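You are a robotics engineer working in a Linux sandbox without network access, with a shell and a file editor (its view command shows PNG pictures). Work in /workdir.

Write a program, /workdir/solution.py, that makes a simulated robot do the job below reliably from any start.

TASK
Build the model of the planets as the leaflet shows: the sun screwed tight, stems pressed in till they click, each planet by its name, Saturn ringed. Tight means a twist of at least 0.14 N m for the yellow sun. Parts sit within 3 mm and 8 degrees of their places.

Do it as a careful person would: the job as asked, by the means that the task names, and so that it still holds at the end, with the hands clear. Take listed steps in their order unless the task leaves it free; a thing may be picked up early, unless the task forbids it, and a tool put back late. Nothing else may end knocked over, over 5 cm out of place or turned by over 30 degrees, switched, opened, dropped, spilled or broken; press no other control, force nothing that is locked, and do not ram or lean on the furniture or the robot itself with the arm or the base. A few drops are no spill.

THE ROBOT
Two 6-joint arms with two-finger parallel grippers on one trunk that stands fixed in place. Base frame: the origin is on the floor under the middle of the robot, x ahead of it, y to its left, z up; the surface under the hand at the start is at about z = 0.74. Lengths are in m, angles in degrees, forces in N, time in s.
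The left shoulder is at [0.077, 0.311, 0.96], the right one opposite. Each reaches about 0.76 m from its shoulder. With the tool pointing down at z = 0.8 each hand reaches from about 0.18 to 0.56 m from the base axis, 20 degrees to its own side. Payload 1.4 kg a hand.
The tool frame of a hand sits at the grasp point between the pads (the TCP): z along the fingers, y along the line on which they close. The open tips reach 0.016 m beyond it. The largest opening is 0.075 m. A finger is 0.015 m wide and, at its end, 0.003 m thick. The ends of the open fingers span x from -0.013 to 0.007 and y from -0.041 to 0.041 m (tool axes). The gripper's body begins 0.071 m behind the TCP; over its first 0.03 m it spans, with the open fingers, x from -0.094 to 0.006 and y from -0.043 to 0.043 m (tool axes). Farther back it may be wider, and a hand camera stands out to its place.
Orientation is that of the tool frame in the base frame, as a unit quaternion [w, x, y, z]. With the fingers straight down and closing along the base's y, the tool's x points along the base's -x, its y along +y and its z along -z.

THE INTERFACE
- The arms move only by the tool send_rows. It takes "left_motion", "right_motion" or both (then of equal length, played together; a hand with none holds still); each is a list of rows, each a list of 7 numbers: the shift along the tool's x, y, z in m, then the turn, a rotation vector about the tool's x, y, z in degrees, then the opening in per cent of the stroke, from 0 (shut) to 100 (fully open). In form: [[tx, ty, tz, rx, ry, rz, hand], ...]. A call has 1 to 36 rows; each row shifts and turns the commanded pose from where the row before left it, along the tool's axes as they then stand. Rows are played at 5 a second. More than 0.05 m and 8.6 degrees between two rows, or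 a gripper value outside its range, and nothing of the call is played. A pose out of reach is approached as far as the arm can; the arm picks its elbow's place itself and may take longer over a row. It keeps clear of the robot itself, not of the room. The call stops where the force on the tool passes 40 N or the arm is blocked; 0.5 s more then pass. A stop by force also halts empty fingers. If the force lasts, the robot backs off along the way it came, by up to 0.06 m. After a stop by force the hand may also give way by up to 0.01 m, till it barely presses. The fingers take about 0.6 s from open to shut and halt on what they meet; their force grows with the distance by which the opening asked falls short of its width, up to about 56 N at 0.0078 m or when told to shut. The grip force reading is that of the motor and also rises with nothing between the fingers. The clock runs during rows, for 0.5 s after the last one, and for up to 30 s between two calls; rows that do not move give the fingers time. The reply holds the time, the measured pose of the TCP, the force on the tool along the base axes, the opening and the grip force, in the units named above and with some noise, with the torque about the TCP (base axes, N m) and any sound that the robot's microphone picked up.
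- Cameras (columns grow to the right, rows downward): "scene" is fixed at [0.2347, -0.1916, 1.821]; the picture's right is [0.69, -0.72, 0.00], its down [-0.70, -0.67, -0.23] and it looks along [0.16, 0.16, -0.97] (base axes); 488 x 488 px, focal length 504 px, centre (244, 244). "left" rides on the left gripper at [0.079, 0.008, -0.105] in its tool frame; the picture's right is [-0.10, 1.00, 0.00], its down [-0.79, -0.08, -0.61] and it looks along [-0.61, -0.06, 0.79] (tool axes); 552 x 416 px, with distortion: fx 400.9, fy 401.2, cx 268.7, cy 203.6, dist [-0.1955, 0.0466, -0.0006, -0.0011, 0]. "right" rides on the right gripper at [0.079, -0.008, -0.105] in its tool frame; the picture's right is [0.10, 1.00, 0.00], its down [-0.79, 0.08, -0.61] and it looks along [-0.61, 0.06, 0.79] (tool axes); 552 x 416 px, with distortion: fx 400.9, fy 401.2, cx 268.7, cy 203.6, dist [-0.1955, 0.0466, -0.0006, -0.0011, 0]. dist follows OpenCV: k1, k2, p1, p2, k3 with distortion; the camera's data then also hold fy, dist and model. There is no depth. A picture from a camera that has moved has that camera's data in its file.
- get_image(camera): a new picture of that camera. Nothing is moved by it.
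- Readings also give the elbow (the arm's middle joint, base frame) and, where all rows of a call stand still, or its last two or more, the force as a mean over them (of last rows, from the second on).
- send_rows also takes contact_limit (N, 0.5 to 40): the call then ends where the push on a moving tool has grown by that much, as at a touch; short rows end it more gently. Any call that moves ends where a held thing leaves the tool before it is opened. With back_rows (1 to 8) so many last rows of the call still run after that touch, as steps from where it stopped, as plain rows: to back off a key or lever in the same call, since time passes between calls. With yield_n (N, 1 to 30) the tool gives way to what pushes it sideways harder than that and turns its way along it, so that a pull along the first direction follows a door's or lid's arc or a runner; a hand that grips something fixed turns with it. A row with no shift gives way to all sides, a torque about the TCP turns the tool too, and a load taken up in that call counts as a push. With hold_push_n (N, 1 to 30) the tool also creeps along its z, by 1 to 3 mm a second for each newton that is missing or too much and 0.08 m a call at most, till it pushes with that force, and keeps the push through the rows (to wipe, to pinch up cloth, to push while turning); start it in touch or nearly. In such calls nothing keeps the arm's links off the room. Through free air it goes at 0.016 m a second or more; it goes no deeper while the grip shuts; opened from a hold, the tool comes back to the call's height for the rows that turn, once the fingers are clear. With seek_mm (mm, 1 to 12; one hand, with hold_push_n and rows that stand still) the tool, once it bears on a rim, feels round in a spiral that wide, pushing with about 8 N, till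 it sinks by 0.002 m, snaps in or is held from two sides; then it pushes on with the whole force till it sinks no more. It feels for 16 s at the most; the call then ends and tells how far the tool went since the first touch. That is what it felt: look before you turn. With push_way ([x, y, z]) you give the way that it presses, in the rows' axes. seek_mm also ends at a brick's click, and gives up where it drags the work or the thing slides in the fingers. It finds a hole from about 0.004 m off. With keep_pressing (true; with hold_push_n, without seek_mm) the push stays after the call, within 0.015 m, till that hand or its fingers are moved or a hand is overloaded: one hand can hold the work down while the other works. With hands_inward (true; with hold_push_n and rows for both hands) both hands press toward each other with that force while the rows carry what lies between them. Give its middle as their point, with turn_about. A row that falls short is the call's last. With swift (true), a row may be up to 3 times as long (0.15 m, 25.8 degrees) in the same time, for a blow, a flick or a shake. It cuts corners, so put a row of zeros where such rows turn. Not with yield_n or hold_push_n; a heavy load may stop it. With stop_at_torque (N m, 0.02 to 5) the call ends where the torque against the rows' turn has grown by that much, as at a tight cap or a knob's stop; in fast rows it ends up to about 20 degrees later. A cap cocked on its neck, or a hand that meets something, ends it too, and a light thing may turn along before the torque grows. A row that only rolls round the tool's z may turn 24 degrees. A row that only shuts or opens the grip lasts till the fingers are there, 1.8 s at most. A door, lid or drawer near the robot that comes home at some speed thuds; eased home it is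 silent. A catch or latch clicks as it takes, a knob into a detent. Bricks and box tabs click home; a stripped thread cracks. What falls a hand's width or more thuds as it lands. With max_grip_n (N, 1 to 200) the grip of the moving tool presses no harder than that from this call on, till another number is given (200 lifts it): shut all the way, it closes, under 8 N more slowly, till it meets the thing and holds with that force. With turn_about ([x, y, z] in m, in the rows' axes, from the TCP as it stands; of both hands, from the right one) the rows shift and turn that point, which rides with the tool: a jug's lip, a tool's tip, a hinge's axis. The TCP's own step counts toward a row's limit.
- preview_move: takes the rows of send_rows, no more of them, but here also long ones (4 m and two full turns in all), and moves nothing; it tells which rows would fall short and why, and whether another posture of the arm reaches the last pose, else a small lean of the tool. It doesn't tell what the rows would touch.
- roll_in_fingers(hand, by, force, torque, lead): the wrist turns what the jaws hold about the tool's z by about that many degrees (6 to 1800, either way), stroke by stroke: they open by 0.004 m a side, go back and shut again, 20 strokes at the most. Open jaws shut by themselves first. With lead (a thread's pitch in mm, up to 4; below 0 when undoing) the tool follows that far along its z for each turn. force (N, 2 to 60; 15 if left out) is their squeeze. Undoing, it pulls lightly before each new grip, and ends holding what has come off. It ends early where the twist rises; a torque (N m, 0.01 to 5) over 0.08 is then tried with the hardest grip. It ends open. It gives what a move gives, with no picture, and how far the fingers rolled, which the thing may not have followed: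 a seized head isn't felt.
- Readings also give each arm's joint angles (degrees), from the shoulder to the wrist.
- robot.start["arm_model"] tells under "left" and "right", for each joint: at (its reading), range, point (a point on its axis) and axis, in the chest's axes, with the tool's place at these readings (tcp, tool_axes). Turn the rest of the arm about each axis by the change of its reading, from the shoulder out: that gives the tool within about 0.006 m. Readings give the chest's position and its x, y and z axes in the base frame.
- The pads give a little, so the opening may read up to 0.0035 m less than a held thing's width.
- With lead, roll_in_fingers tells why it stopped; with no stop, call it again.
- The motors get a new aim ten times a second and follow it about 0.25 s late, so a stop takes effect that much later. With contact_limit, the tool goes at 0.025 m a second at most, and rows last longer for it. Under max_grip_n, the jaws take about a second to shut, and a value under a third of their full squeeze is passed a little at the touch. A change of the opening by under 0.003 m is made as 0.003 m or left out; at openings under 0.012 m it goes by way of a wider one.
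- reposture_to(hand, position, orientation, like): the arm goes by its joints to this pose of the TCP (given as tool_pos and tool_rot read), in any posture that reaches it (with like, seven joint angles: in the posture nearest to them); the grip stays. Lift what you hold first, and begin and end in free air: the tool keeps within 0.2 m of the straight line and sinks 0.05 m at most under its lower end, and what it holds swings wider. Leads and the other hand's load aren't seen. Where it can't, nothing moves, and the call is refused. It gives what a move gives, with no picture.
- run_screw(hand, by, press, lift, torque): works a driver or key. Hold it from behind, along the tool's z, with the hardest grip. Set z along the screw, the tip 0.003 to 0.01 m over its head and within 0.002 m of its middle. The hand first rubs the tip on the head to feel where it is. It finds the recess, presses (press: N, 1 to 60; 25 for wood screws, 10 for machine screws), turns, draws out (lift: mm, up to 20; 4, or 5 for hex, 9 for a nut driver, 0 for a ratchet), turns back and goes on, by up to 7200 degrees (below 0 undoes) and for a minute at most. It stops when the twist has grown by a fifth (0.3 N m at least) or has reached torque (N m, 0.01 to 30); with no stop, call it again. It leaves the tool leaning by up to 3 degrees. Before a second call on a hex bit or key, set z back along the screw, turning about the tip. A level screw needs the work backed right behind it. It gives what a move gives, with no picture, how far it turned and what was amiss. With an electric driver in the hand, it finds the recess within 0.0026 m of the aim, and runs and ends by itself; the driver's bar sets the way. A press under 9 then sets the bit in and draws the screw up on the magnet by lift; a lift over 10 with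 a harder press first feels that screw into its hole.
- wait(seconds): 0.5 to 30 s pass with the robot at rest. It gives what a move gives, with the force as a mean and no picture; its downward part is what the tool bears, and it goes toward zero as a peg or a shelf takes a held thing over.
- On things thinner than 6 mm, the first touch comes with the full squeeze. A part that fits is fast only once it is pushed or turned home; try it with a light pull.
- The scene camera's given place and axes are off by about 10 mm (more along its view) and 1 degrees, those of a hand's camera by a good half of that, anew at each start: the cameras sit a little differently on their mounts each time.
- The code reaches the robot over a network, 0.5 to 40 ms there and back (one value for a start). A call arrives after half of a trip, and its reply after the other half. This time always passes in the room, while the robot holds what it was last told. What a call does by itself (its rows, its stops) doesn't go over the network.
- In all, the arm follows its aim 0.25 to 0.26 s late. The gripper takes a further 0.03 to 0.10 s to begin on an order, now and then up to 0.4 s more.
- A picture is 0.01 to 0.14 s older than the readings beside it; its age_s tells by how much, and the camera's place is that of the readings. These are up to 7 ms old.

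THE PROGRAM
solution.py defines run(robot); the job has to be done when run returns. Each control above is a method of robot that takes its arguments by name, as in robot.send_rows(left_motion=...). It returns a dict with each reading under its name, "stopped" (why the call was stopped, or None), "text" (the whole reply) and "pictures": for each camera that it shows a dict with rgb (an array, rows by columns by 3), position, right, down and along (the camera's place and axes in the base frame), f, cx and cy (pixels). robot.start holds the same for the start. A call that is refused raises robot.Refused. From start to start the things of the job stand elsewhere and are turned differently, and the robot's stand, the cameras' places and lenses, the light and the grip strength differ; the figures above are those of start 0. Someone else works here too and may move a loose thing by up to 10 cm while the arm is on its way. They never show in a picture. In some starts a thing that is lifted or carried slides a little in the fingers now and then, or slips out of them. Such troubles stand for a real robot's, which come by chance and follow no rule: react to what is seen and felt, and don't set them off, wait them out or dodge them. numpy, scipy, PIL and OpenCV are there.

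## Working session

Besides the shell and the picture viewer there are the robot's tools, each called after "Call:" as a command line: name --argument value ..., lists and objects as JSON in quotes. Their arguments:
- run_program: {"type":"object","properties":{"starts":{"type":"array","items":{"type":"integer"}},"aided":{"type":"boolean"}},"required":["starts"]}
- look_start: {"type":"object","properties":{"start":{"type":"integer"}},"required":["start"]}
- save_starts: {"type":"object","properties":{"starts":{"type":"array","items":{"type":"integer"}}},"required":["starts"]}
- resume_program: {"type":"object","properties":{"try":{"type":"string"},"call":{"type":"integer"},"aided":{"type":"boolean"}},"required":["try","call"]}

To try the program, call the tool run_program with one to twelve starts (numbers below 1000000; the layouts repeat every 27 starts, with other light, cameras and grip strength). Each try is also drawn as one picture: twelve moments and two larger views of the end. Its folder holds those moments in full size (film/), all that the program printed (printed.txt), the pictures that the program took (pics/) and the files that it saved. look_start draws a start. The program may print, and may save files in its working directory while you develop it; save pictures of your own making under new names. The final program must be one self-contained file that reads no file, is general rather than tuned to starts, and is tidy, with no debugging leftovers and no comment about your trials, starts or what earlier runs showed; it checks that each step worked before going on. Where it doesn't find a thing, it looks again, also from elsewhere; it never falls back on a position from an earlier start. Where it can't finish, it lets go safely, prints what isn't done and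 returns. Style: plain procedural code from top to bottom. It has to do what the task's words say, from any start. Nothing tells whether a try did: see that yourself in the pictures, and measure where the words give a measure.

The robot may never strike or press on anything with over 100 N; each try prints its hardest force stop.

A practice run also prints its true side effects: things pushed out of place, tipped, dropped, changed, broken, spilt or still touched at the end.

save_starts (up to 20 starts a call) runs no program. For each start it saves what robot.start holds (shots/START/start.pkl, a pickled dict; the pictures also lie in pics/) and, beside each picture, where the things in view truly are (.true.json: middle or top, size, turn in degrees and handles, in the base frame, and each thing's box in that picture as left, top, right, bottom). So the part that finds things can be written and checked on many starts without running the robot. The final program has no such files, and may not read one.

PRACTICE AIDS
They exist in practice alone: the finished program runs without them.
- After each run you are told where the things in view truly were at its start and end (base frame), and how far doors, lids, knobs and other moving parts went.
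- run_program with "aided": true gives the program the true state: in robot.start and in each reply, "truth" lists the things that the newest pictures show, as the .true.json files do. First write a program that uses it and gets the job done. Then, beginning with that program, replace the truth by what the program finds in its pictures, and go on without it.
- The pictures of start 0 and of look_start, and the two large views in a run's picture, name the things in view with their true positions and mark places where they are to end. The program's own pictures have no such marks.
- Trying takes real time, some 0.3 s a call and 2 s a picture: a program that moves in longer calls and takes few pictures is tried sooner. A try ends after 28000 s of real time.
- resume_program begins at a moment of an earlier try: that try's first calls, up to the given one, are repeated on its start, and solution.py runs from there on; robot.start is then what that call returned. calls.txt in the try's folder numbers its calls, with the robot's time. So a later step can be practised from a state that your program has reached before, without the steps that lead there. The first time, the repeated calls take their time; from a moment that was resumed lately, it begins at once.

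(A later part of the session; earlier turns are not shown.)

```bash
cd /workdir/dev; cat m2_board.py
```

```text
# ------------------------------------------------------------------- pictures

def look(hand):
    """A new picture with its lens, and the camera's and the tool's true poses."""
    picture = S.robot.get_image(camera=hand)['pictures'][hand]
    rgb = cv2.GaussianBlur(picture['rgb'].astype(np.float32), (0, 0), 0.6)
    view = SimpleNamespace(
        hand=hand, rgb=rgb, root=np.sqrt(rgb + 10), read=reading(hand), gap=gap_now(hand),
        focal=np.array([picture['f'], picture.get('fy', picture['f'])]),
        centre=np.array([picture['cx'], picture['cy']]) - 0.5,
        dist=np.array(picture.get('dist', np.zeros(5)), float),
        tints=cv2.blur(np.log((rgb[..., ::2] + 10) / (rgb[..., 1:2] + 10)), (3, 3)),
        bright=rgb @ np.float32([0.3, 0.5, 0.2]),
        blue=(rgb[..., 2] - rgb[..., 0]) / (rgb[..., 2] + rgb[..., 0] + 20))
    across, down = cv2.Sobel(view.root, -1, 1, 0) / 8, cv2.Sobel(view.root, -1, 0, 1) / 8
    view.grain = cv2.GaussianBlur(np.dstack([(across * across).sum(2), (across * down).sum(2),
                                             (down * down).sum(2)]), (0, 0), 1.3)
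    return aim(view)


def aim(view):
    view.tool = true_pose(view.hand, view.read)
    view.camera = view.tool @ camera_mount(view.hand, S.errors[view.hand])
    return view


def project(view, points, camera=None):
    local = place(inverse(view.camera if camera is None else camera), points)
    x, y = np.moveaxis(np.clip(local[..., :2] / np.maximum(local[..., 2:], 1e-4), -3, 3), -1, 0)
    k1, k2, p1, p2, k3 = view.dist
    r2 = x * x + y * y
    gain = 1 + r2 * (k1 + r2 * (k2 + r2 * k3))
    return np.stack([x * gain + 2 * p1 * x * y + p2 * (r2 + 2 * x * x),
                     y * gain + 2 * p2 * x * y + p1 * (r2 + 2 * y * y)], -1) * view.focal + view.centre


def rays_of(view, pixels):
    """The directions in which these pixels look."""
    flat = cv2.undistortPoints(((pixels - view.centre) / view.focal)[:, None], np.eye(3), view.dist)[:, 0]
    return np.c_[flat, np.ones(len(flat))] @ view.camera[:3, :3].T


def tinted(view, tint):
    """Where the picture has this tint."""
    return norm((view.tints - np.float32(S.cast[view.hand] + tint[:2])) / np.float32(tint[2:])) < 1


def learn_cast(hand, views):
    """The table's tint in this hand's camera: the commonest of the warm ones."""
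    tints = np.vstack([view.tints[::4, ::4].reshape(-1, 2) for view in views])
    cast = np.median(tints[tints[:, 0] - tints[:, 1] > 0.2], 0)
    S.cast[hand] = np.median(tints[norm(tints - cast) < 0.1], 0)


def in_picture(view, pixels, border=4):
    return np.all((pixels > border) & (pixels < np.array(view.bright.shape[::-1]) - 1 - border), -1)


def sample(image, pixels):
    grid = np.float32(pixels).reshape(-1, 2)
    count = len(grid)
    grid = np.pad(grid, ((0, 256 - count % 256), (0, 0))).reshape(-1, 256, 2)
    values = cv2.remap(image, grid, None, cv2.INTER_LINEAR, borderMode=cv2.BORDER_REPLICATE)
    return values.reshape((-1,) + image.shape[2:])[:count].reshape(pixels.shape[:-1] + image.shape[2:])


def viewpoint(target, heading, tilt, distance):
    """The tool pose from which the camera sees `target` this far away, just off the fingertips."""
    ahead = np.array([0.079, 0, -0.105]) + distance * unit(np.array([-0.5, 0, 0.866]))
    return tool_pose(np.asarray(target), heading, tilt, ahead)


def outline_pixels(view, points, tangents):
    """Pixels of an anticlockwise outline, with its outward normals in the picture."""
    pixels = project(view, points)
    along = unit(project(view, points + 1e-4 * tangents) - pixels)
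    return pixels, np.stack([-along[..., 1], along[..., 0]], -1)


def profiles(image, pixels, normals, reach):
    """The image along each normal, in half pixels, averaged over three lines."""
    offsets = np.arange(-reach - 5, reach + 5.1, 0.5)
    lines = pixels[:, None] + normals[:, None] * offsets[:, None]
    sideways = (normals[:, ::-1] * [1, -1])[:, None]
    return sum(sample(image, lines + k * sideways) for k in (-1, 0, 1)) / 3, offsets


def crossing(view, pixels, normals):
    """From -1 to 1: how clearly an edge crosses each normal squarely."""
    xx, xy, yy = np.moveaxis(sample(view.grain, pixels), -1, 0)
    x, y = np.moveaxis(normals, -1, 0)
    return (2 * (xx * x * x + 2 * xy * x * y + yy * y * y) - xx - yy) / (xx + yy + 0.012)


def best_peaks(response, allowed, offsets, reach, least):
    """Offset of the best peak on each profile, and whether there is one."""
    before, after = np.roll(response, 1, 1), np.roll(response, -1, 1)
    peak = allowed & (response >= before) & (response > after) & (response > least)
    peak &= np.abs(offsets) <= reach
    worth = peak * np.sqrt(np.abs(response)) * np.exp(-0.5 * (offsets / reach) ** 2)
    at = np.arange(len(response)), worth.argmax(1)
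    bend = np.minimum(before[at] + after[at] - 2 * response[at], -1e-6)
    return offsets[at[1]] + 0.25 * np.clip((before[at] - after[at]) / bend, -2, 2), peak[at]


def fit_outline(view, outline, detect, spread, reaches, blur=0.0):
    """Draw a model's outline onto the edges in the picture. Returns the model's
    unknowns, their covariance and, for each outline point, whether it lies on an edge."""
    x = np.zeros(len(spread))
    for reach in reaches:
        pixels, normals = outline_pixels(view, *outline(x))
        offsets, found = detect(x, pixels, normals, reach)
        found &= in_picture(view, pixels)
        edges = pixels + normals * offsets[:, None]

        def misses(x):
            return ((project(view, outline(x)[0]) - edges) * normals).sum(1)[found] / (0.7 + 0.7 * blur)
        x, miss, covariance = solve(misses, x, spread, reach / 3.5, 2)
    agrees = found.copy()
    agrees[found] = np.abs(miss) < 1.3
    return x, covariance, agrees


def match_patterns(view, camera, images, patterns, middle, reach, yaws, cell):
    """Score, place and yaw of the best match of these flat patterns within `reach` of `middle`."""
    size, margin = len(patterns[0]), round(reach / cell)
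    steps = (np.arange(size + 2 * margin) - size // 2 - margin) * cell
    x, y = np.meshgrid(steps, steps)
    pixels = project(view, middle + np.stack([x, y, 0 * x], -1), camera)
    maps = [sample(np.float32(image), pixels) * in_picture(view, pixels, 0) for image in images]
    matches = []
    for yaw in yaws:
        turn = cv2.getRotationMatrix2D((size // 2, size // 2), -float(yaw), 1)
        scores = sum(cv2.matchTemplate(image, cv2.warpAffine(pattern, turn, (size, size)), cv2.TM_CCORR)
                     for image, pattern in zip(maps, patterns))
        _, score, _, at = cv2.minMaxLoc(scores)
        matches.append((score, *(middle[:2] + (np.array(at) - margin) * cell), yaw))
    return max(matches)


# ------------------------------------------------------------------ the board

ORBIT, RIM, FAR_EDGE, NEAR_EDGE = range(4)


def hole(name):
    return np.r_[HOLES[name], 0.0]


def board_lines(eye):
    """Points, tangents and kinds of the board's orbits, free rims and edges."""
    parts = []
    for name in HOLES:
        radius = norm(hole(name) - POST)
        y = np.linspace(-0.063, 0.063, 36)
        y = y[(np.abs(y - 0.0255) > 0.006) & (y > -0.053) & (np.abs(y - hole(name)[1]) > 0.008)]
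        angles = np.degrees(np.arcsin(y / radius))
        parts.append((POST + radius * level(angles), level(angles + 90), ORBIT))
        if name + ' stem' not in S.placed:
            angles = np.arange(15, 360, 30)
            parts.append((hole(name) + HOLE_RIM * level(angles), level(angles + 90), RIM))
    for side in range(4):
        out, along = level(90 * side), level(90 * side + 90)
        distance, half = BOARD_HALF[side % 2], BOARD_HALF[1 - side % 2]
        steps = np.arange(0.008 - half, half - 0.004, 0.008)[:, None]
        parts.append((distance * out + steps * along, along + 0 * steps,
                      NEAR_EDGE if eye @ out > distance else FAR_EDGE))
    return (np.vstack([part[0] for part in parts]), np.vstack([part[1] for part in parts]),
            np.concatenate([np.full(len(part[0]), part[2]) for part in parts]))


def track_board(view, guess, spread, reaches=(8, 6, 4, 3, 2)):
    """The board's pose as this view shows it, from a near guess; None if it doesn't fit."""
    points, tangents, kinds = board_lines(place(inverse(guess), view.camera[:3, 3]))
    kind = kinds[:, None]

    def moved(x):
        return shifted(turned(guess, x[:3], view.tool[:3, 3]), x[3:])

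    def outline(x):
        frame = moved(x)
        return place(frame, points), tangents @ frame[:3, :3].T

    def detect(x, pixels, normals, reach):
        bright, offsets = profiles(view.bright, pixels, normals, reach)
        blue = profiles(view.blue, pixels, normals, reach)[0]
        slope = ndimage.gaussian_filter1d(bright, 1.6, axis=1, order=1)
        ridge = -4 * ndimage.gaussian_filter1d(bright, 2.0, axis=1, order=2)
        inner, outer = np.roll(blue, 8, 1), np.roll(blue, -8, 1)
        allowed = np.select(
            [kind == ORBIT, kind == RIM, kind == FAR_EDGE],
            [(inner > 0.12) & (outer > 0.12), (outer > 0.12) & (np.roll(blue, 3, 1) < 0),
             (inner > 0.12) & (outer < -0.06)], (inner > 0.12) & (np.roll(blue, -3, 1) > 0.12))
        response = np.select([kind == ORBIT, kind == FAR_EDGE], [ridge, slope], -slope)
        return best_peaks(response, allowed, offsets, reach, 1.2)

    x, _, agrees = fit_outline(view, outline, detect, spread, reaches)
    pixels, normals = outline_pixels(view, *outline(x))
    open_blue = np.minimum(*[sample(view.blue, pixels + k * normals) for k in (-4, 4)]) > 0.12
    orbits = (kinds == ORBIT) & open_blue & in_picture(view, pixels)
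    if orbits.sum() < (25 if reaches[0] > 8 else 12) or agrees[orbits].mean() < 0.75 or agrees[kinds != ORBIT].sum() < 15:
        return None
    return moved(x)


def board_pattern(cell):
    """The board from above: where it is blue, and where it is printed on."""
    steps = np.arange(-round(0.2 / cell), round(0.2 / cell) + 1) * cell
    x, y = np.meshgrid(steps, steps)
    beyond = np.maximum(np.abs(x) - BOARD_HALF[0], np.abs(y) - BOARD_HALF[1])
    ink = np.zeros(x.shape)
    for hx, hy in HOLES.values():
        orbit = np.abs(np.hypot(x - POST[0], y) - np.hypot(hx - POST[0], hy)) < cell / 2
        label = (np.abs(x - hx) < 0.019) & (np.abs(y - hy + 0.02) < 0.004)
        ink = np.max([ink, 0.5 * orbit * (x > POST[0]), 0.7 * label,
                      np.hypot(x - hx, y - hy) < HOLE_RIM], 0)
    ink = ndimage.gaussian_filter(ink, 0.002 / cell) - ndimage.gaussian_filter(ink, 0.009 / cell)
    return np.float32(np.where(beyond < 0, 1, -1.0 * (beyond < 0.02))), np.float32(ink * (beyond < 0))


def match_board(view, camera, middle, reach, yaws, cell):
    """The flat pose near `middle` at which the board's pattern best matches the picture."""
    cover = cv2.morphologyEx(np.uint8(view.blue > 0.12), cv2.MORPH_CLOSE, np.ones((13, 13))) > 0
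    red = view.rgb[..., 0]
    ink = np.clip((red - cv2.medianBlur(np.uint8(red), 21)) / 60, 0, 1) * cover
    images = 1.0 * cover - (view.blue < -0.1) * ~cover, 25 * cv2.blur(ink, (3, 3))
    return match_patterns(view, camera, images, board_pattern(cell), np.r_[middle[:2], BOARD_TOP],
                          reach, yaws, cell)[1:]


def search_board(view, calibrated=True):
    """The board's pose, wherever it lies in this view; None if it isn't seen."""
    spread = np.repeat([0.01, 0.005] if calibrated else [0.05, 0.02], 3)
    leans = [0 * UP] + list(np.outer([0.012 if calibrated else 0.06], level(np.arange(0, 360, 60))).reshape(-1, 3))
    eye, ray = view.camera[:3, 3], view.camera[:3, 2]
    middle = eye + ray * min((BOARD_TOP - eye[2]) / min(ray[2], -0.1), 0.35)
    for lean in leans:
        camera = turned(view.camera, lean, view.tool[:3, 3])
        x, y, yaw = match_board(view, camera, middle, 0.24, np.arange(0, 360, 4), 0.004)
        for flip in (0, 180):
            near = match_board(view, camera, np.array([x, y]), 0.04, yaw + flip + np.arange(-6, 6.1, 1.5), 0.002)
            board = track_board(view, view.camera @ inverse(camera) @ flat_pose(*near), spread,
                                (12, 10, 8, 6, 4, 3, 2))
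            if board is not None:
                return board
    return None


def flattened(board):
    return flat_pose(*board[:2, 3], bearing(board[:3, 0]))


def pin(part, spot):
    """Note that this part stands on the board at this spot of the board's frame."""
    part.state, part.spot, part.seen_from = 'placed', spot, S.board_seen_from
    part.frame, part.doubt = axis_pose(place(S.board, spot), UP), spread_of(0.004, 0.0005)
    return part


def set_board(board, camera):
    """Note the board's pose as this camera saw it, and with it that of all that is built on it."""
    S.board, S.board_seen_from = board, camera
    for part in S.parts:
        if part.state == 'placed':
            pin(part, part.spot)


def see_board(view):
    """Bring the board's pose up to date from this view; False if it doesn't show it."""
    board = track_board(view, flattened(S.board), np.array([0.006, 0.006, 0.01, 0.003, 0.003, 0.002]))
    if board is None:
        board = search_board(view)
    if board is not None:
        set_board(board, view.camera)
    return board is not None


def views_of(hand, target, shots):
    """Views of a place from those headings, tilts and distances that are in reach."""
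    lowest = max([0.865] + [part.frame[2, 3] + part.shape.top + 0.04 for part in S.parts if part.state != 'held'])
    lowest += 0.06 * (S.held[hand] is not None)
    for roll, tilt, distance in shots:
        heading = radial(hand, target) + roll
        for closer, steeper in product(np.arange(0, 0.2, 0.02), (0, 10, 20, 28)):
            tool = viewpoint(target - closer * level(heading - roll), heading, tilt - steeper, distance)
            tool = shifted(tool, max(lowest - tool[2, 3], 0) * UP)
            if reachable(hand, tool, 4) and place(tool, [0.089, 0, -0.119])[0] > 0.17:
                travel(hand, tool, min(tool[2, 3], max(lowest, TRAVEL_HEIGHT)))
                yield look(hand)
                break


def find_board(hand):
    """Look over the board again, from farther off and from several places if need be."""
    here = S.board[:3, 3]
    for target in [here] + [here + 0.12 * level(angle) for angle in (0, 90, 270, 180)]:
        for view in views_of(hand, target, [(0, 0, 0.3), (40, 5, 0.32)]):
            if see_board(view):
                return view
    raise Failed('the board was not found')


# ---------------------------------------------------------------- calibration

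def fingertip(view, side):
    return np.array([0.005, side * (view.gap / 2 + 0.0012), 0.016])


def fingertip_pixels(views):
    """Where the open fingertips are in the picture, from those views that have bare wood behind them."""
    tips = []
    for side in (-1, 1):
        tip, root = project(views[0], place(views[0].tool, fingertip(views[0], side) - [[0, 0, 0], [0, 0, 0.01]]))
        down = unit(root - tip)
        across = np.array([down[1], -down[0]])
        u, v = np.meshgrid(np.arange(-50, 50, 0.25), np.arange(-50, 60, 0.25))
        pixels = tip + u[..., None] * across + v[..., None] * down
        best = sorted(views, key=lambda view: sample(np.uint8(tinted(view, TINTS['wood'])), pixels).sum())[-3:]
        patch = np.uint8(np.median([sample(view.rgb[..., 0], pixels) for view in best], 0))
        dark = patch < cv2.threshold(patch, 0, 1, cv2.THRESH_OTSU)[0]
        labels = ndimage.label(ndimage.binary_opening(dark, np.ones((9, 9))))[0]
        finger = labels == np.bincount(labels[-1], minlength=2)[1:].argmax() + 1
        top = finger.any(1).argmax()
        if not 0 < top < 400 or not 16 < finger[top + 16].sum() < 70:
            raise Failed('the fingertips were not seen')
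        tips.append(tip + u[0, finger[top + 16]].mean() * across + v[top, 0] * down)
    return np.array(tips)


def fit_errors():
    """The arms' errors and the board's places that best explain all sightings of it."""
    count = len(ERROR_SPREAD)
    guesses = {epoch: flattened(view.camera @ seen) for view, seen, epoch in S.sightings}

    def board_at(x, epoch):
        offset = x[2 * count + 3 * list(guesses).index(epoch):][:3]
        return guesses[epoch] @ pose(rot(offset[2] * UP), np.r_[offset[:2], 0])

    def misses(x):
        errors = dict(zip(HANDS, x[:2 * count].reshape(2, count)))
        result = []
        for view, seen, epoch in S.sightings:
            camera = true_pose(view.hand, view.read, errors[view.hand]) @ camera_mount(view.hand, errors[view.hand])
            miss = inverse(camera) @ board_at(x, epoch) @ inverse(seen)
            result += [rotvec(miss) / 0.003, (place(miss, 0.16 * UP) - 0.16 * UP) / 0.0008]
        for hand, (view, pixels) in S.fingertips.items():
            tips = np.array([fingertip(view, side) for side in (-1, 1)])
            result.append((project(view, tips, camera_mount(hand, errors[hand])) - pixels).ravel() / 0.5)
        return np.concatenate(result)

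    spread = np.r_[ERROR_SPREAD, ERROR_SPREAD, np.full(3 * len(guesses), 0.2)]
    x = np.r_[S.errors['left'], S.errors['right'], np.zeros(3 * len(guesses))]
    x = solve(misses, x, spread, steps=1)[0]
    x = solve(misses, x, spread, 3, 2)[0]
    S.errors = dict(zip(HANDS, x[:2 * count].reshape(2, count)))
    for view in S.views:
        aim(view)
    set_board(board_at(x, S.sightings[-1][2]), S.sightings[-1][0].camera.copy())


def sight_board(view):
    """Add this view of the board to the calibration, if it shows the board."""
    S.views.append(view)
    known = sum(old.hand == view.hand for old, _, _ in S.sightings)
    board = None
    if known:
        board = track_board(view, S.board, np.repeat([0.02, 0.008], 3), (12, 10, 8, 6, 4, 3, 2))
    if board is None:
        board = search_board(view, known > 3)
    if board is None:
        return False
    if known and (norm((board - S.board)[:2, 3]) > 0.02 or norm(rotvec(inverse(board) @ S.board)) > 0.08):
        S.epoch += 1
    S.sightings.append((view, inverse(view.camera) @ board, S.epoch))
    if known < 4:
        fit_errors()
    return True


def calibrate(hand):
    """Find the board with this hand's camera and learn the arm's errors from views of it."""
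    places = [S.board[:3, 3]] + [np.array([x, y, BOARD_TOP]) for x in (0.46, 0.32) for y in (0.0, 0.16, -0.16)]
    if not any(sight_board(view) for target in places
               for view in views_of(hand, target, [(0, 0, 0.33), (30 * SIDE[hand], 5, 0.3)])):
        raise Failed('the board was not found')
    S.epoch += 1
    shots = [(-45, 20, 0.3), (-90, 0, 0.26), (-40, -8, 0.24), (0, 28, 0.27),
             (40, 15, 0.32), (85, 0, 0.25), (20, 0, 0.23)]
    for attempt in range(3):
        for view in views_of(hand, S.board[:3, 3] - 0.04 * attempt * level(0), shots):
            sight_board(view)
        if sum(view.hand == hand for view, _, _ in S.sightings) > 5:
            fit_errors()
            return learn_cast(hand, [view for view in S.views if view.hand == hand])
    raise Failed(f'the {hand} hand could not be calibrated')
```

```bash
cd /workdir/dev; cat m3_parts.py m4_table.py
```

```text
# ------------------------------------------------------------------- the hand

def loft(levels, spacing):
    """Points on a solid with these rectangular sections (z, x from, x to, y from, y to)."""
    levels, points = np.array(levels), []
    for z in np.arange(levels[0, 0], levels[-1, 0] - 1e-6, -spacing):
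        x0, x1, y0, y1 = [np.interp(-z, -levels[:, 0], column) for column in levels.T[1:]]
        x, y = np.meshgrid(np.linspace(x0, x1, 2 + int((x1 - x0) / spacing)),
                           np.linspace(y0, y1, 2 + int((y1 - y0) / spacing)))
        skin = (x == x0) | (x == x1) | (y == y0) | (y == y1) | (z == levels[0, 0])
        points.append(np.c_[x[skin], y[skin], np.full(skin.sum(), z)])
    return np.vstack(points)


FINGER = loft([(0.016, -0.010, 0.005, 0, 0.003), (0.0, -0.027, 0.006, 0, 0.007),
               (-0.06, -0.094, 0.006, 0, 0.027), (-0.072, -0.094, 0.006, 0, 0.03)], 0.004)
BODY = loft([(-0.064, -0.094, 0.006, -0.06, 0.06), (-0.101, -0.094, 0.006, -0.06, 0.06),
             (-0.19, -0.08, 0.0, -0.035, 0.035)], 0.008)
CAMERA = loft([(-0.099, 0.081, 0.097, -0.03, 0.03), (-0.109, 0.069, 0.107, -0.03, 0.03),
               (-0.129, 0.0, 0.107, -0.03, 0.03), (-0.139, 0.0, 0.097, -0.03, 0.03)], 0.005)


def fingers(gap):
    return [(FINGER + [0, gap / 2, 0]) * [1, side, 1] for side in (-1, 1)]


def unhidden(view, depth=1.0, others=()):
    """Where in the picture neither the hand nor these parts hide what lies this far from the camera."""
    mask = np.ones(view.bright.shape, np.uint8)
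    solids = [place(view.tool, solid) for solid in fingers(view.gap) + [BODY[BODY[:, 2] > -0.102]]]
    for points in solids + [place(part.frame, part.shape.skin) for part in others]:
        local = place(inverse(view.camera), points)
        near = (local[:, 2] > 0.01) & (norm(local) < depth) & (norm(local[:, :2]) < 1.4 * local[:, 2])
        if near.any():
            hull = cv2.convexHull(np.int32(project(view, points[near]).round()))
            cv2.fillConvexPoly(mask, hull, 0)
            cv2.polylines(mask, [hull], True, 0, 7)
    return mask


# ------------------------------------------------------------------ the parts

def inside(shape, points):
    radius, z = norm(points[..., :2]), points[..., 2]
    result = (norm(points) < shape.ball) & (z > shape.bottom)
    for low, high, outer in shape.tubes:
        result |= (z > low) & (z < high) & (radius < outer) & (radius >= shape.bore)
    return result


def shape_of(tubes=(), ball=0.0, bottom=None, bore=0.0):
    """A body of revolution: tubes (z from, z to, radius), and a ball with a flat bottom."""
    shape = SimpleNamespace(
        ball=ball, tubes=tubes, bore=bore,
        bottom=min(tube[0] for tube in tubes) if bottom is None else bottom,
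        top=max([ball] + [tube[1] for tube in tubes]),
        radius=max([ball] + [tube[2] for tube in tubes]))
    rings = [(ball * np.cos(angle), max(ball * np.sin(angle), shape.bottom))
             for angle in np.arange(-1.5, 1.58, 0.002 / ball)] if ball else []
    for low, high, outer in tubes:
        rings += [(outer, z) for z in np.arange(low, high, 0.002)]
        rings += [(radius, high) for radius in np.arange(outer, bore, -0.002)]
    shape.skin = np.vstack([radius * level(np.linspace(0, 360, 4 + int(abs(radius) * 3200))) + z * UP
                            for radius, z in rings])
    return shape


def stem_shape(body):
    return shape_of([(-0.010, 0, 0.003), (0, body, 0.006), (body, body + 0.008, 0.0025)])


SHAPES = {name: shape_of([(-0.002, 0, 0.021)] if name == 'Saturn' else [], radius, -depth)
          for name, (radius, depth, _) in BALLS.items()}
SHAPES.update({kind: stem_shape(body) for kind, body in STEM_BODY.items()})
SHAPES.update({
    'ring': shape_of([(-0.002, 0.002, 0.029)], bore=0.0185),
    'post': shape_of([(0, 0.002, 0.014), (0.008, POST_SHOULDER, 0.007), (POST_SHOULDER, 0.041, 0.0025)]),
    'hole': shape_of([(0, 0, HOLE_RIM)], bore=0.00315),
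    'rack hole': shape_of([(0, 0, 0.0035)]),
})


def spread_of(turn, shift):
    """The covariance of a pose with these spreads of its turn and its shift."""
    return np.diag(np.r_[np.broadcast_to(turn, 3), np.broadcast_to(shift, 3)] ** 2)


def new_part(kind, frame, turn=0.01, shift=0.003, state='loose'):
    """A thing with its pose and the doubt about it. It is loose, racked, held or placed."""
    return SimpleNamespace(kind=kind, shape=SHAPES[kind], frame=frame, doubt=spread_of(turn, shift),
                           state=state, seen_from=None)


def changed(part, **changes):
    return SimpleNamespace(**dict(vars(part), **changes))


def tint_of(kind):
    return BALLS[kind][2] if kind in BALLS else TINTS[kind]


def middle_of(part):
    return place(part.frame, STEM_BODY.get(part.kind, 0) / 2 * UP)


def gleams(part):
    """Whether this is a silver stem on its side. It mirrors the table then, and shows
    only the band that mirrors the room above."""
    return part.kind == 'short' and part.state == 'loose' and 45 < lean_of(part.frame) < 135


def silver(view):
    """From 0 to 1: where the picture has the tint of that band, which lies between the wood's and the tray's."""
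    cool = (view.tints - S.cast[view.hand]) @ np.float32([-1, 1])
    tray = np.median(np.r_[cool[tinted(view, TINTS['tray']) & (unhidden(view) > 0)], np.full(2000, 0.49)])
    likeness = np.clip(np.minimum(cool / 0.3, (tray - cool) / 0.09), 0, 1)
    return cv2.morphologyEx(np.float32(likeness), cv2.MORPH_OPEN, np.ones((3, 3)))


def outward_signs(view, points, outward, normals):
    return np.sign(((project(view, points + 0.001 * outward) - project(view, points)) * normals).sum(-1))


def contours(shape, eye, count, sky=None):
    """Points, tangents and outward directions of a shape's contours and rims, as seen from
    each `eye` in its own frame, hidden ones included; or those of the band that mirrors `sky`."""
    facing = np.degrees(np.arctan2(eye[..., 1], eye[..., 0]))[..., None]
    around, lines = (np.arange(count) + 0.5) * 360 / count, []
    if shape.ball:
        toward, across = unit(eye)[..., None, :], level(facing + 90)
        sine = shape.ball / norm(eye)[..., None, None]
        cos, sin = level(around)[:, :1], level(around)[:, 1:2]
        upward = np.cross(toward, across)
        outward = toward * sine + np.sqrt(1 - sine ** 2) * (across * cos + upward * sin)
        lines.append((shape.ball * outward, upward * cos - across * sin, outward))
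    for low, high, outer in shape.tubes:
        steps = np.arange(low + 0.0015, high - 0.001, 0.05 / count)[:, None]
        if sky is None:
            middle, half = facing, np.degrees(np.arccos(np.minimum(outer / norm(eye[..., :2]), 1)))[..., None]
            angles = facing + around[::2 if outer < 0.0031 else 1]
        else:
            middle, half = facing + wrap(bearing(sky) - facing) / 2, 48
            angles = middle + np.linspace(-36, 36, count // 4)
        for z in sorted({low, high}):
            outward = level(angles) if sky is None else np.sign(2 * z - low - high) * UP + 0 * level(angles)
            edge = 0.7 * outer if outer < 0.0031 and z in (shape.bottom, shape.top) else outer
            lines.append((edge * level(angles) + z * UP, level(angles + 90), outward))
            if shape.bore:
                lines.append((shape.bore * level(angles) + z * UP, level(angles + 90), -outward))
        for side in (-1, 1):
            outward = level(middle + side * half) + 0 * steps
            lines.append((outer * outward + steps * UP, UP + 0 * outward,
                          outward if sky is None else level(middle + side * (half + 70)) + 0 * steps))
    return [np.concatenate(column, -2) for column in zip(*lines)]


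def seen_contours(view, part):
    """Those of a part's contours that nothing hides, and their share of all that face the camera."""
    shape, eye = part.shape, place(inverse(part.frame), view.camera[:3, 3])
    sky = part.frame[2, :3] if gleams(part) else None
    points, tangents, outward = contours(shape, eye, 48 if shape.radius > 0.007 else 24, sky)
    steps = np.arange(0.0005, 0.06, 0.0005)[:, None]
    starts, rays = (points + 0.0002 * outward)[:, None], unit(eye - points)[:, None] * steps
    sunk = part.kind in STEM_BODY and part.state in ('racked', 'placed')
    shown = ~inside(shape, starts + rays).any(1) & (points[:, 2] >= (0 if sunk else shape.bottom) - 1e-6)
    if part.kind in ('ring', 'Saturn'):
        shown &= ~inside(shape, starts - rays).any(1)
    pixels = project(view, place(part.frame, points))
    others = [other for other in S.parts if norm(middle_of(other) - middle_of(part)) > 0.005]
    clear = in_picture(view, pixels) & (sample(unhidden(view, norm(eye) - 0.004, others), pixels) > 0)
    return [line[shown & clear] for line in (points, tangents, outward)], clear[shown].mean()


def fit_part(view, part, reaches):
    """The part as this view shows it, with the share of its contours that is in sight
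    and the share of those that lie on edges."""
    (points, tangents, outward), in_sight = seen_contours(view, part)
    fit = changed(part, in_sight=in_sight, quality=0.0)
    if len(points) < 12:
        return fit
    root = np.linalg.cholesky(part.doubt + 1e-12 * np.eye(6))
    image = silver(view) if gleams(part) else view.root

    def moved(x):
        change = root @ x[:6]
        turn = change[:3] if part.shape.tubes else 0 * UP  # A ball's outline doesn't tell its lean.
        return pose(rot(turn) @ part.frame[:3, :3], part.frame[:3, 3] + change[3:])

    def outline(x):
        frame = moved(x)
        return place(frame, points + 0.0002 * x[6] * outward), tangents @ frame[:3, :3].T

    def detect(x, pixels, normals, reach):
        values, offsets = profiles(image, pixels, normals, reach)
        step = ndimage.gaussian_filter1d(values, 1.6, axis=1, order=1)
        if gleams(part):
            signs = outward_signs(view, place(part.frame, points), outward @ part.frame[:3, :3].T, normals)
            return best_peaks(-step * signs[:, None], True, offsets, reach, 0.035)
        square = crossing(view, pixels[:, None] + normals[:, None] * offsets[:, None], normals[:, None])
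        return best_peaks(norm(step), square > 0.15, offsets, reach, 0.07)

    blur = 0.0005 * view.focal[0] / norm(part.frame[:3, 3] - view.camera[:3, 3]) if gleams(part) else 0
    x, covariance, agrees = fit_outline(view, outline, detect, np.ones(7), [reach + blur for reach in reaches], blur)
    fit.frame, fit.doubt = moved(x), root @ covariance[:6, :6] @ root.T
    fit.quality = agrees.mean() * (norm(x[:6]) < 5)
    if gleams(part):
        sides = np.where(tangents[:, 2] > 0, np.sign(np.cross(points, part.frame[2, :3])[:, 2]), 2 * outward[:, 2])
        fit.quality = (fit.quality * min(agrees[sides == side].mean() for side in set(sides))) ** 0.5
    return fit


def tint_share(view, ball):
    """How much of the ball's side that faces the camera has its tint."""
    eye = place(inverse(ball.frame), view.camera[:3, 3])
    pixels = project(view, place(ball.frame, ball.shape.skin[unit(ball.shape.skin) @ unit(eye) > 0.6]))
    clear = in_picture(view, pixels) & (sample(unhidden(view, norm(eye) - 0.004), pixels) > 0)
    return sample(np.float32(tinted(view, tint_of(ball.kind))), pixels)[clear].sum() / max(clear.sum(), 1)


def refit(view, part, doubt):
    """The part as this view shows it, within this doubt about its pose; None if it isn't shown there."""
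    guess = changed(part, doubt=doubt)
    pixels = np.sqrt(np.trace(doubt[3:, 3:]) / 3) * view.focal[0] / norm(part.frame[:3, 3] - view.camera[:3, 3])
    fits = [fit_part(view, guess, [reach for reach in (24, 16, 11, 7, 5) if reach < widest] + [4, 3, 2])
            for widest in (2 * pixels, 4 * pixels + 6)]
    fit = max(fits, key=lambda fit: fit.quality)
    fit = max(fit, fit_part(view, changed(guess, frame=fit.frame), (3, 2)), key=lambda fit: fit.quality)
    part.quality, part.in_sight = fit.quality, fit.in_sight
    least = 0.6 if not part.shape.tubes else 0.5 if part.state == 'loose' and not gleams(part) else 0.39
    if fit.quality < least or fit.in_sight < 0.25:
        return None
    if part.kind in BALLS and tint_share(view, fit) < (0.15 if part.kind == 'Earth' else 0.4):
        return None
    return fit


def doubts_about(view, part):
    """The likely doubt about a part's pose in this view, and a wider one: the arm's errors
    change with its posture."""
    if part.seen_from is None or part.seen_from is view.camera:
        return [part.doubt]
    way = inverse(part.seen_from) @ view.camera
    drift = 0.0003 + 0.01 * norm(way[:3, 3]) + 0.002 * norm(rotvec(way))
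    axes = np.array([1, 1, 0.25 if gleams(part) else 1])
    return [part.doubt + spread_of(2 * drift, drift * axes), part.doubt + spread_of(0.02, (drift + 0.002) * axes)]


def track(view, part):
    """Bring a part's pose up to date from this view; False if the view doesn't show it there."""
    fit = next(filter(None, (refit(view, part, doubt) for doubt in doubts_about(view, part))), None)
    if fit is not None:
        part.frame, part.doubt, part.seen_from = fit.frame, fit.doubt, view.camera
    return fit is not None


def edge_scores(view, part, middles):
    """For the part at each of these places, how well its contours follow edges in the picture."""
    axes, origins = part.frame[:3, :3], middles + part.frame[:3, 3] - middle_of(part)
    points, tangents, outward = contours(part.shape, (view.camera[:3, 3] - origins) @ axes,
                                         20 if part.shape.radius > 0.007 else 8, axes[2] if gleams(part) else None)
    points = origins[:, None] + points @ axes.T
    pixels, normals = outline_pixels(view, points, tangents @ axes.T)
    if gleams(part):
        image, step = silver(view), 3 * normals * outward_signs(view, points, outward @ axes.T, normals)[..., None]
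        scores = sample(image, pixels - step) - sample(image, pixels + step)
    else:
        scores = crossing(view, pixels, normals)
    return (scores * in_picture(view, pixels) * sample(unhidden(view), pixels)).mean(1)


def spot(view, kind):
    """A loose part of this kind that the view shows and that isn't one of the known parts, or None."""
    shape, eye, lying = SHAPES[kind], view.camera[:3, 3], kind in STEM_BODY
    free = unhidden(view, 1.0, S.parts)
    likely = cv2.blur(np.float32(tinted(view, tint_of(kind))), (7, 7)) > 0.5
    if kind in ('ring', 'Earth'):
        likely = cv2.dilate(np.uint8(likely), np.ones((round(2500 * shape.radius),) * 2)) > 0
    if kind == 'short':
        likely = cv2.blur(silver(view), (7, 7)) > 0.6
    pixels = 3.0 * np.argwhere((likely & (free > 0))[::3, ::3])[:, ::-1]
    if not len(pixels):
        return None
    rays, rest = rays_of(view, pixels), shape.radius if lying else -shape.bottom
    floor = np.full(len(rays), TRAY_FLOOR)
    for _ in range(2):
        middles = eye + rays * ((floor + rest - eye[2]) / np.minimum(rays[:, 2], -0.05))[:, None]
        floor = floor_at(middles)
    middles = middles[(middles[:, 0] > 0.15) & (middles[:, 0] < 0.7) & (norm(middles - eye) < 0.42)]
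    guesses = []
    for axis in level(np.arange(0, 180, 12)) if lying else [UP]:
        if len(middles):
            scores = edge_scores(view, new_part(kind, axis_pose(0 * UP, axis)), middles)
            guesses += [(scores[index], middles[index], axis) for index in np.argsort(-scores)[:60]]
    fits, tried = [], []
    for score, middle, axis in sorted(guesses, key=lambda guess: -guess[0]):
        if score > 0.15 and len(tried) < 4 and all(norm(middle - other) > 0.008 for other in tried):
            tried.append(middle)
            for way in (axis, -axis) if lying else (axis,):
                part = new_part(kind, axis_pose(middle - STEM_BODY.get(kind, 0) / 2 * way, way),
                                0.1 if lying else 0.01, (0.004, 0.004, 0.003))
                if track(view, part) and part.in_sight > 0.7 and part.quality > (0.55 if lying or shape.tubes else 0.75):
                    fits.append(part)
    return max(fits, key=lambda part: part.quality, default=None)


# ------------------------------------------------------------------ the table

CELL = 0.002
GRID = np.stack(np.meshgrid(np.arange(0.1, 0.8, CELL), np.arange(-0.66, 0.7, CELL), 0, indexing='ij'), -1)[:, :, 0]
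SLAB_FRONT, SLAB_TOP, CLUTTER_TOP = 0.17, 0.855, 0.79


def cells_of(points):
    index = np.round((points[..., :2] - GRID[0, 0, :2]) / CELL).astype(int)
    return tuple(np.moveaxis(np.clip(index, 0, np.array(GRID.shape[:2]) - 1), -1, 0))


def disc(radius):
    size = 2 * round(radius / CELL) + 1
    return cv2.getStructuringElement(cv2.MORPH_ELLIPSE, (size, size))


def beyond(frame, half, points=GRID):
    """How far these points lie outside a flat rectangle."""
    return (np.abs(place(inverse(frame), points)[..., :2]) - half).max(-1)


def chart(view):
    """Enter in the table's map where this view shows bare wood, and where a tray or the board."""
    wood = tinted(view, TINTS['wood'])
    flat = wood | tinted(view, TINTS['tray']) | (view.blue > 0.2) & (view.rgb[..., 1] < 0.75 * view.rgb[..., 2])
    for known, image, height in ((S.bare, wood, TABLE), (S.low, flat, TRAY_RIM)):
        points = GRID + height * UP
        near = norm(points - view.camera[:3, 3]) < 0.5
        pixels = project(view, points[near])
        known[near] |= in_picture(view, pixels) & (sample(np.uint8(image) * unhidden(view, 1.0, S.parts), pixels) > 0)


def floor_at(points):
    """The height on which a part would rest at these places."""
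    height = np.where(cv2.blur(np.float32(S.bare), (35, 35))[cells_of(points)] > 0.4, TABLE, TRAY_FLOOR)
    if S.tray is not None:
        out = beyond(S.tray, TRAY_HALF, points)
        height = np.select([out < 0, out < 0.03], [TRAY_FLOOR, TABLE], height)
    return np.where(beyond(S.board, BOARD_HALF, points) < 0, BOARD_TOP, height)


def ground():
    """The heights of the table and of what stands on it, but for the board and the parts."""
    S.bare |= beyond(flattened(S.board), BOARD_HALF) < 0.01
    for part in S.parts:
        if part.state == 'loose' and floor_at(middle_of(part)) == TABLE:
            spots = np.zeros(S.bare.shape, np.uint8)
            spots[cells_of(place(part.frame, part.shape.skin))] = 1
            S.bare |= cv2.dilate(spots, disc(0.012)) > 0
    covered = cv2.morphologyEx(np.uint8(~S.bare), cv2.MORPH_OPEN, disc(0.006))
    heights = np.float32(np.where(covered, TRAY_RIM, TABLE))
    heights[cv2.erode(covered, disc(0.01)) > 0] = TRAY_FLOOR
    heights[cv2.morphologyEx(np.uint8(~S.low & ~S.bare), cv2.MORPH_OPEN, disc(0.04)) > 0] = CLUTTER_TOP
    if S.tray is not None:
        out, (x, y, _) = beyond(S.tray, TRAY_HALF), np.moveaxis(place(inverse(S.tray), GRID), -1, 0)
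        heights[out < 0.015] = TABLE
        heights[out < 0] = TRAY_RIM
        heights[out < -0.005] = TRAY_FLOOR
        for row in RACKS.values():
            heights[(np.abs(y - row) < 0.01) & (x > RACK_HOLES[0] - 0.014) & (x < RACK_HOLES[-1] + 0.014)] = RACK_TOP
        cross = np.sort(np.abs([x - RING_SEAT[0], y - RING_SEAT[1]]), 0)
        heights[(cross[0] < 0.004) & (cross[1] < 0.035)] = 0.753
    heights[GRID[..., 0] < SLAB_FRONT] = SLAB_TOP
    return heights


def relief(without=()):
    """The heights of everything that stands on the table, but for these parts."""
    heights = ground()
    heights[beyond(flattened(S.board), BOARD_HALF) < 0] = BOARD_TOP
    for part in S.parts:
        if part.state != 'held' and not any(part is other for other in without):
            points = place(part.frame, part.shape.skin)
            np.maximum.at(heights, cells_of(points), points[:, 2])
    return heights


def rack_hole(kind, index):
    return axis_pose(place(S.tray, [RACK_HOLES[index], RACKS[kind], 0]), UP)


def tray_pattern(cell):
    """The tray of the stems from above: grey, but for the ring and the sun, with wood round it."""
    steps = np.arange(-round(0.18 / cell), round(0.18 / cell) + 1) * cell
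    points = np.stack(np.meshgrid(steps, steps), -1)
    out = (np.abs(points) - TRAY_HALF).max(-1)
    pattern = np.where(out < 0, 1, -1.0 * (out < 0.014))
    pattern[np.minimum(norm(points - RING_SEAT), norm(points - SUN_SEAT)) < 0.029] = -1
    return np.float32(pattern),


def match_tray(view, middle, reach, yaws, cell):
    image = (1.0 * tinted(view, TINTS['tray']) - tinted(view, TINTS['wood'])) * unhidden(view)
    return match_patterns(view, view.camera, [image], tray_pattern(cell), np.r_[middle[:2], TRAY_FLOOR],
                          reach, yaws, cell)


def still_needed(kind):
    """How many parts of this kind are neither built in nor known."""
    return (4 if kind in STEM_BODY else 1) - sum(part.kind == kind for part in S.parts)


def racked_stem(views, kind, seat, shift, leans):
    """The stem that these views show on this seat, with one of these leans, and how well they show it."""
    options = []
    for lean in leans:
        stems = [new_part(kind, axis_pose(seat, unit(UP + lean)), 0.01 + norm(lean) / 3, (shift, shift, 0.0015), 'racked')
                 for _ in views]
        worths = [track(view, stem) * stem.quality * stem.in_sight for view, stem in zip(views, stems)]
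        options.append((stems[np.argmax(worths)], sum(worths) * (max(worths) > 0.5)))
    return max(options, key=lambda option: option[1])


def read_rack(views, kind, shift):
    """Note the stems that the views show in this kind's rack. Returns the places of its holes, as far as seen."""
    places = {}
    for index in range(len(RACK_HOLES)):
        seat = rack_hole(kind, index)
        holes = [new_part('rack hole', seat, 0.01, (shift, shift, 0.0015)) for _ in views]
        holes = [hole for view, hole in zip(views, holes) if hole_is_empty(view, hole)]
        stem, worth = racked_stem(views, kind, seat[:3, 3], shift, [0 * UP])
        if not holes and not worth:
            stem, worth = racked_stem(views, kind, seat[:3, 3], 0.002, 0.3 * level(np.arange(0, 360, 45)))
            worth *= worth > 1
        if worth > len(holes) and still_needed(kind) > 0:
            S.parts.append(stem)
            places[index] = stem.frame[:3, 3]
        elif holes:
            places[index] = holes[0].frame[:3, 3]
    return places


def hole_is_empty(view, hole):
    """Whether the view shows this hole of a rack as a round dark spot, whose pose it then has."""
    points = hole.frame[:3, 3] + 0.001 * np.moveaxis(np.mgrid[-8:9, -8:9, :1], 0, -1)[:, :, 0]
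    patch = cv2.blur(sample(view.bright, project(view, points)), (5, 5))
    dark = changed(hole, frame=axis_pose(points.reshape(-1, 3)[patch.argmin()], UP))
    if patch.min() > 0.6 * np.median(patch) or not track(view, dark) or dark.quality < 0.8:
        return False
    vars(hole).update(vars(dark))
    return True


def see_racks(view, hole):
    """Bring the pose of this hole of a rack up to date from the dark spots of all empty ones;
    False if too few of them are seen."""
    here = hole.frame[:3, 3]
    seats = np.array([rack_hole(kind, index)[:3, 3] for kind in RACKS for index in range(len(RACK_HOLES))])
    seats -= seats[norm(seats - here).argmin()]
    dark = view.bright < 0.6 * cv2.medianBlur(np.uint8(view.bright), 35)
    _, _, boxes, spots = cv2.connectedComponentsWithStats(np.uint8(dark))
    widths = 0.007 * view.focal[0] / norm(here + seats - view.camera[:3, 3])
    ends = project(view, here + seats)[:, None] + widths[:, None, None] * np.array([[-0.3, 0], [0.3, 0]])
    clear = (in_picture(view, ends, 8) & (sample(unhidden(view, 1.0, S.parts), ends) > 0)).all(1)
    alike = clear[:, None] & (np.abs(np.log(boxes[:, 2] / widths[:, None])) < 0.4) & (boxes[:, 3] < 1.3 * boxes[:, 2])
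    root = np.linalg.cholesky(doubts_about(view, hole)[0][3:, 3:] + 0.0005 ** 2 * np.eye(3))

    def moved(x):
        return project(view, here + root @ x[3:] + seats @ rot(0.01 * x[:3]).T)

    x = np.zeros(6)
    for reach in (18, 8, 3):
        distances = np.where(alike, norm(moved(x)[:, None] - spots), np.inf)
        found = distances.min(1) < reach
        if found.sum() < 2:
            return False
        x, _, covariance = solve(lambda x: (moved(x) - spots[distances.argmin(1)])[found].ravel() / 0.6,
                                 x, np.ones(6), reach)
    hole.frame, hole.seen_from = shifted(hole.frame, root @ x[3:]), view.camera
    hole.doubt[3:, 3:] = root @ covariance[3:, 3:] @ root.T
    return True


def survey_views(hand, places):
    """Views of these places on the table, as far as they are in reach."""
    for x, y, roll in places:
        target = np.array([x, y, TRAY_FLOOR])
        yield from views_of(hand, target, [(roll, 0 if x < 0.55 else 10, 0.29)])


def find_tray(views):
    """Find the tray of the stems, where it was or in these views, and look at it closely for
    the stems in its racks. Returns the close views."""
    matches = [match_tray(view, np.array([0.5, 0.3]), 0.24, np.arange(0, 360, 6), 0.006) for view in views]
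    guesses = [flat_pose(x, y, yaw + flip) for _, x, y, yaw in sorted(matches, reverse=True)[:2] for flip in (0, 180)]
    for guess in [S.tray] * (S.tray is not None) + guesses:
        close = list(survey_views('left', [(*place(guess, [-0.05, 0, 0])[:2], roll) for roll in (-35, 0, 35)]))
        yaws = bearing(guess[:3, 0]) + np.arange(-8, 8.1)
        _, x, y, yaw = max(match_tray(view, guess[:3, 3], 0.04, yaws, 0.002) for view in close or views)
        S.tray = flat_pose(x, y, yaw, RACK_TOP)
        places = read_rack(close, 'long', 0.004)
        if len(places) > 2:
            found = np.array(list(places.values()))
            yaw = bearing(found[-1] - found[0])
            seats = np.array([[RACK_HOLES[index], RACKS['long'], 0] for index in places])
            S.tray = flat_pose(*(found - seats @ rot(np.radians(yaw) * UP).T).mean(0)[:2], yaw, RACK_TOP)
            read_rack(close, 'short', 0.002)
            return close
        S.parts = [part for part in S.parts if part.state != 'racked']
    S.tray = None
    if any(still_needed(kind) for kind in ROWS):
        raise Failed('the tray of the stems was not found')
    return []


def survey(hand):
    """Views of this hand's half of the table."""
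    places = [(0.28, 0.1), (0.28, 0.27), (0.3, 0.44), (0.45, 0.46), (0.45, 0.31), (0.44, 0.15),
              (0.58, 0.14), (0.6, 0.29), (0.58, 0.44)]
    return survey_views(hand, [(x, SIDE[hand] * y, 0) for x, y in places])


def adopt(views, kind):
    """Add to the known parts the loose one of this kind that these views show best."""
    part = max(filter(None, (spot(view, kind) for view in views)), key=lambda part: part.quality, default=None)
    if part is not None:
        part.doubt = part.doubt + spread_of(0, 0.002)
        S.parts.append(part)
    return part


def forget(part):
    S.parts = [other for other in S.parts if other is not part]
    S.last_seen[part.kind] = middle_of(part)


def search(kind):
    """Look for a loose part round the place where it was, or where its like are, then all over the table."""
    like = [middle_of(part) for part in S.parts if (part.kind in HOLES) == (kind in HOLES) and part.state != 'placed']
    near = S.last_seen.get(kind, np.mean(like or [S.board[:3, 3]], 0))
    hands = sorted(HANDS, key=lambda hand: norm((near - shoulder(hand))[:2]))
    around = [(*near[:2], roll) for roll in (0, 40, -40)]
    around += [(*(near + 0.11 * level(angle))[:2], 0) for angle in (180, 90, 0, 270)]
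    for hand, views in ((hands[0], survey_views(hands[0], around)), (hands[0], survey(hands[0])),
                        (hands[1], survey(hands[1]))):
        use(hand)
        S.opening[hand] = STROKE
        for view in views:
            part = adopt([view], kind)
            chart(view)
            if part is not None:
                return part
    raise Failed(f'the {kind} part was not found')
```

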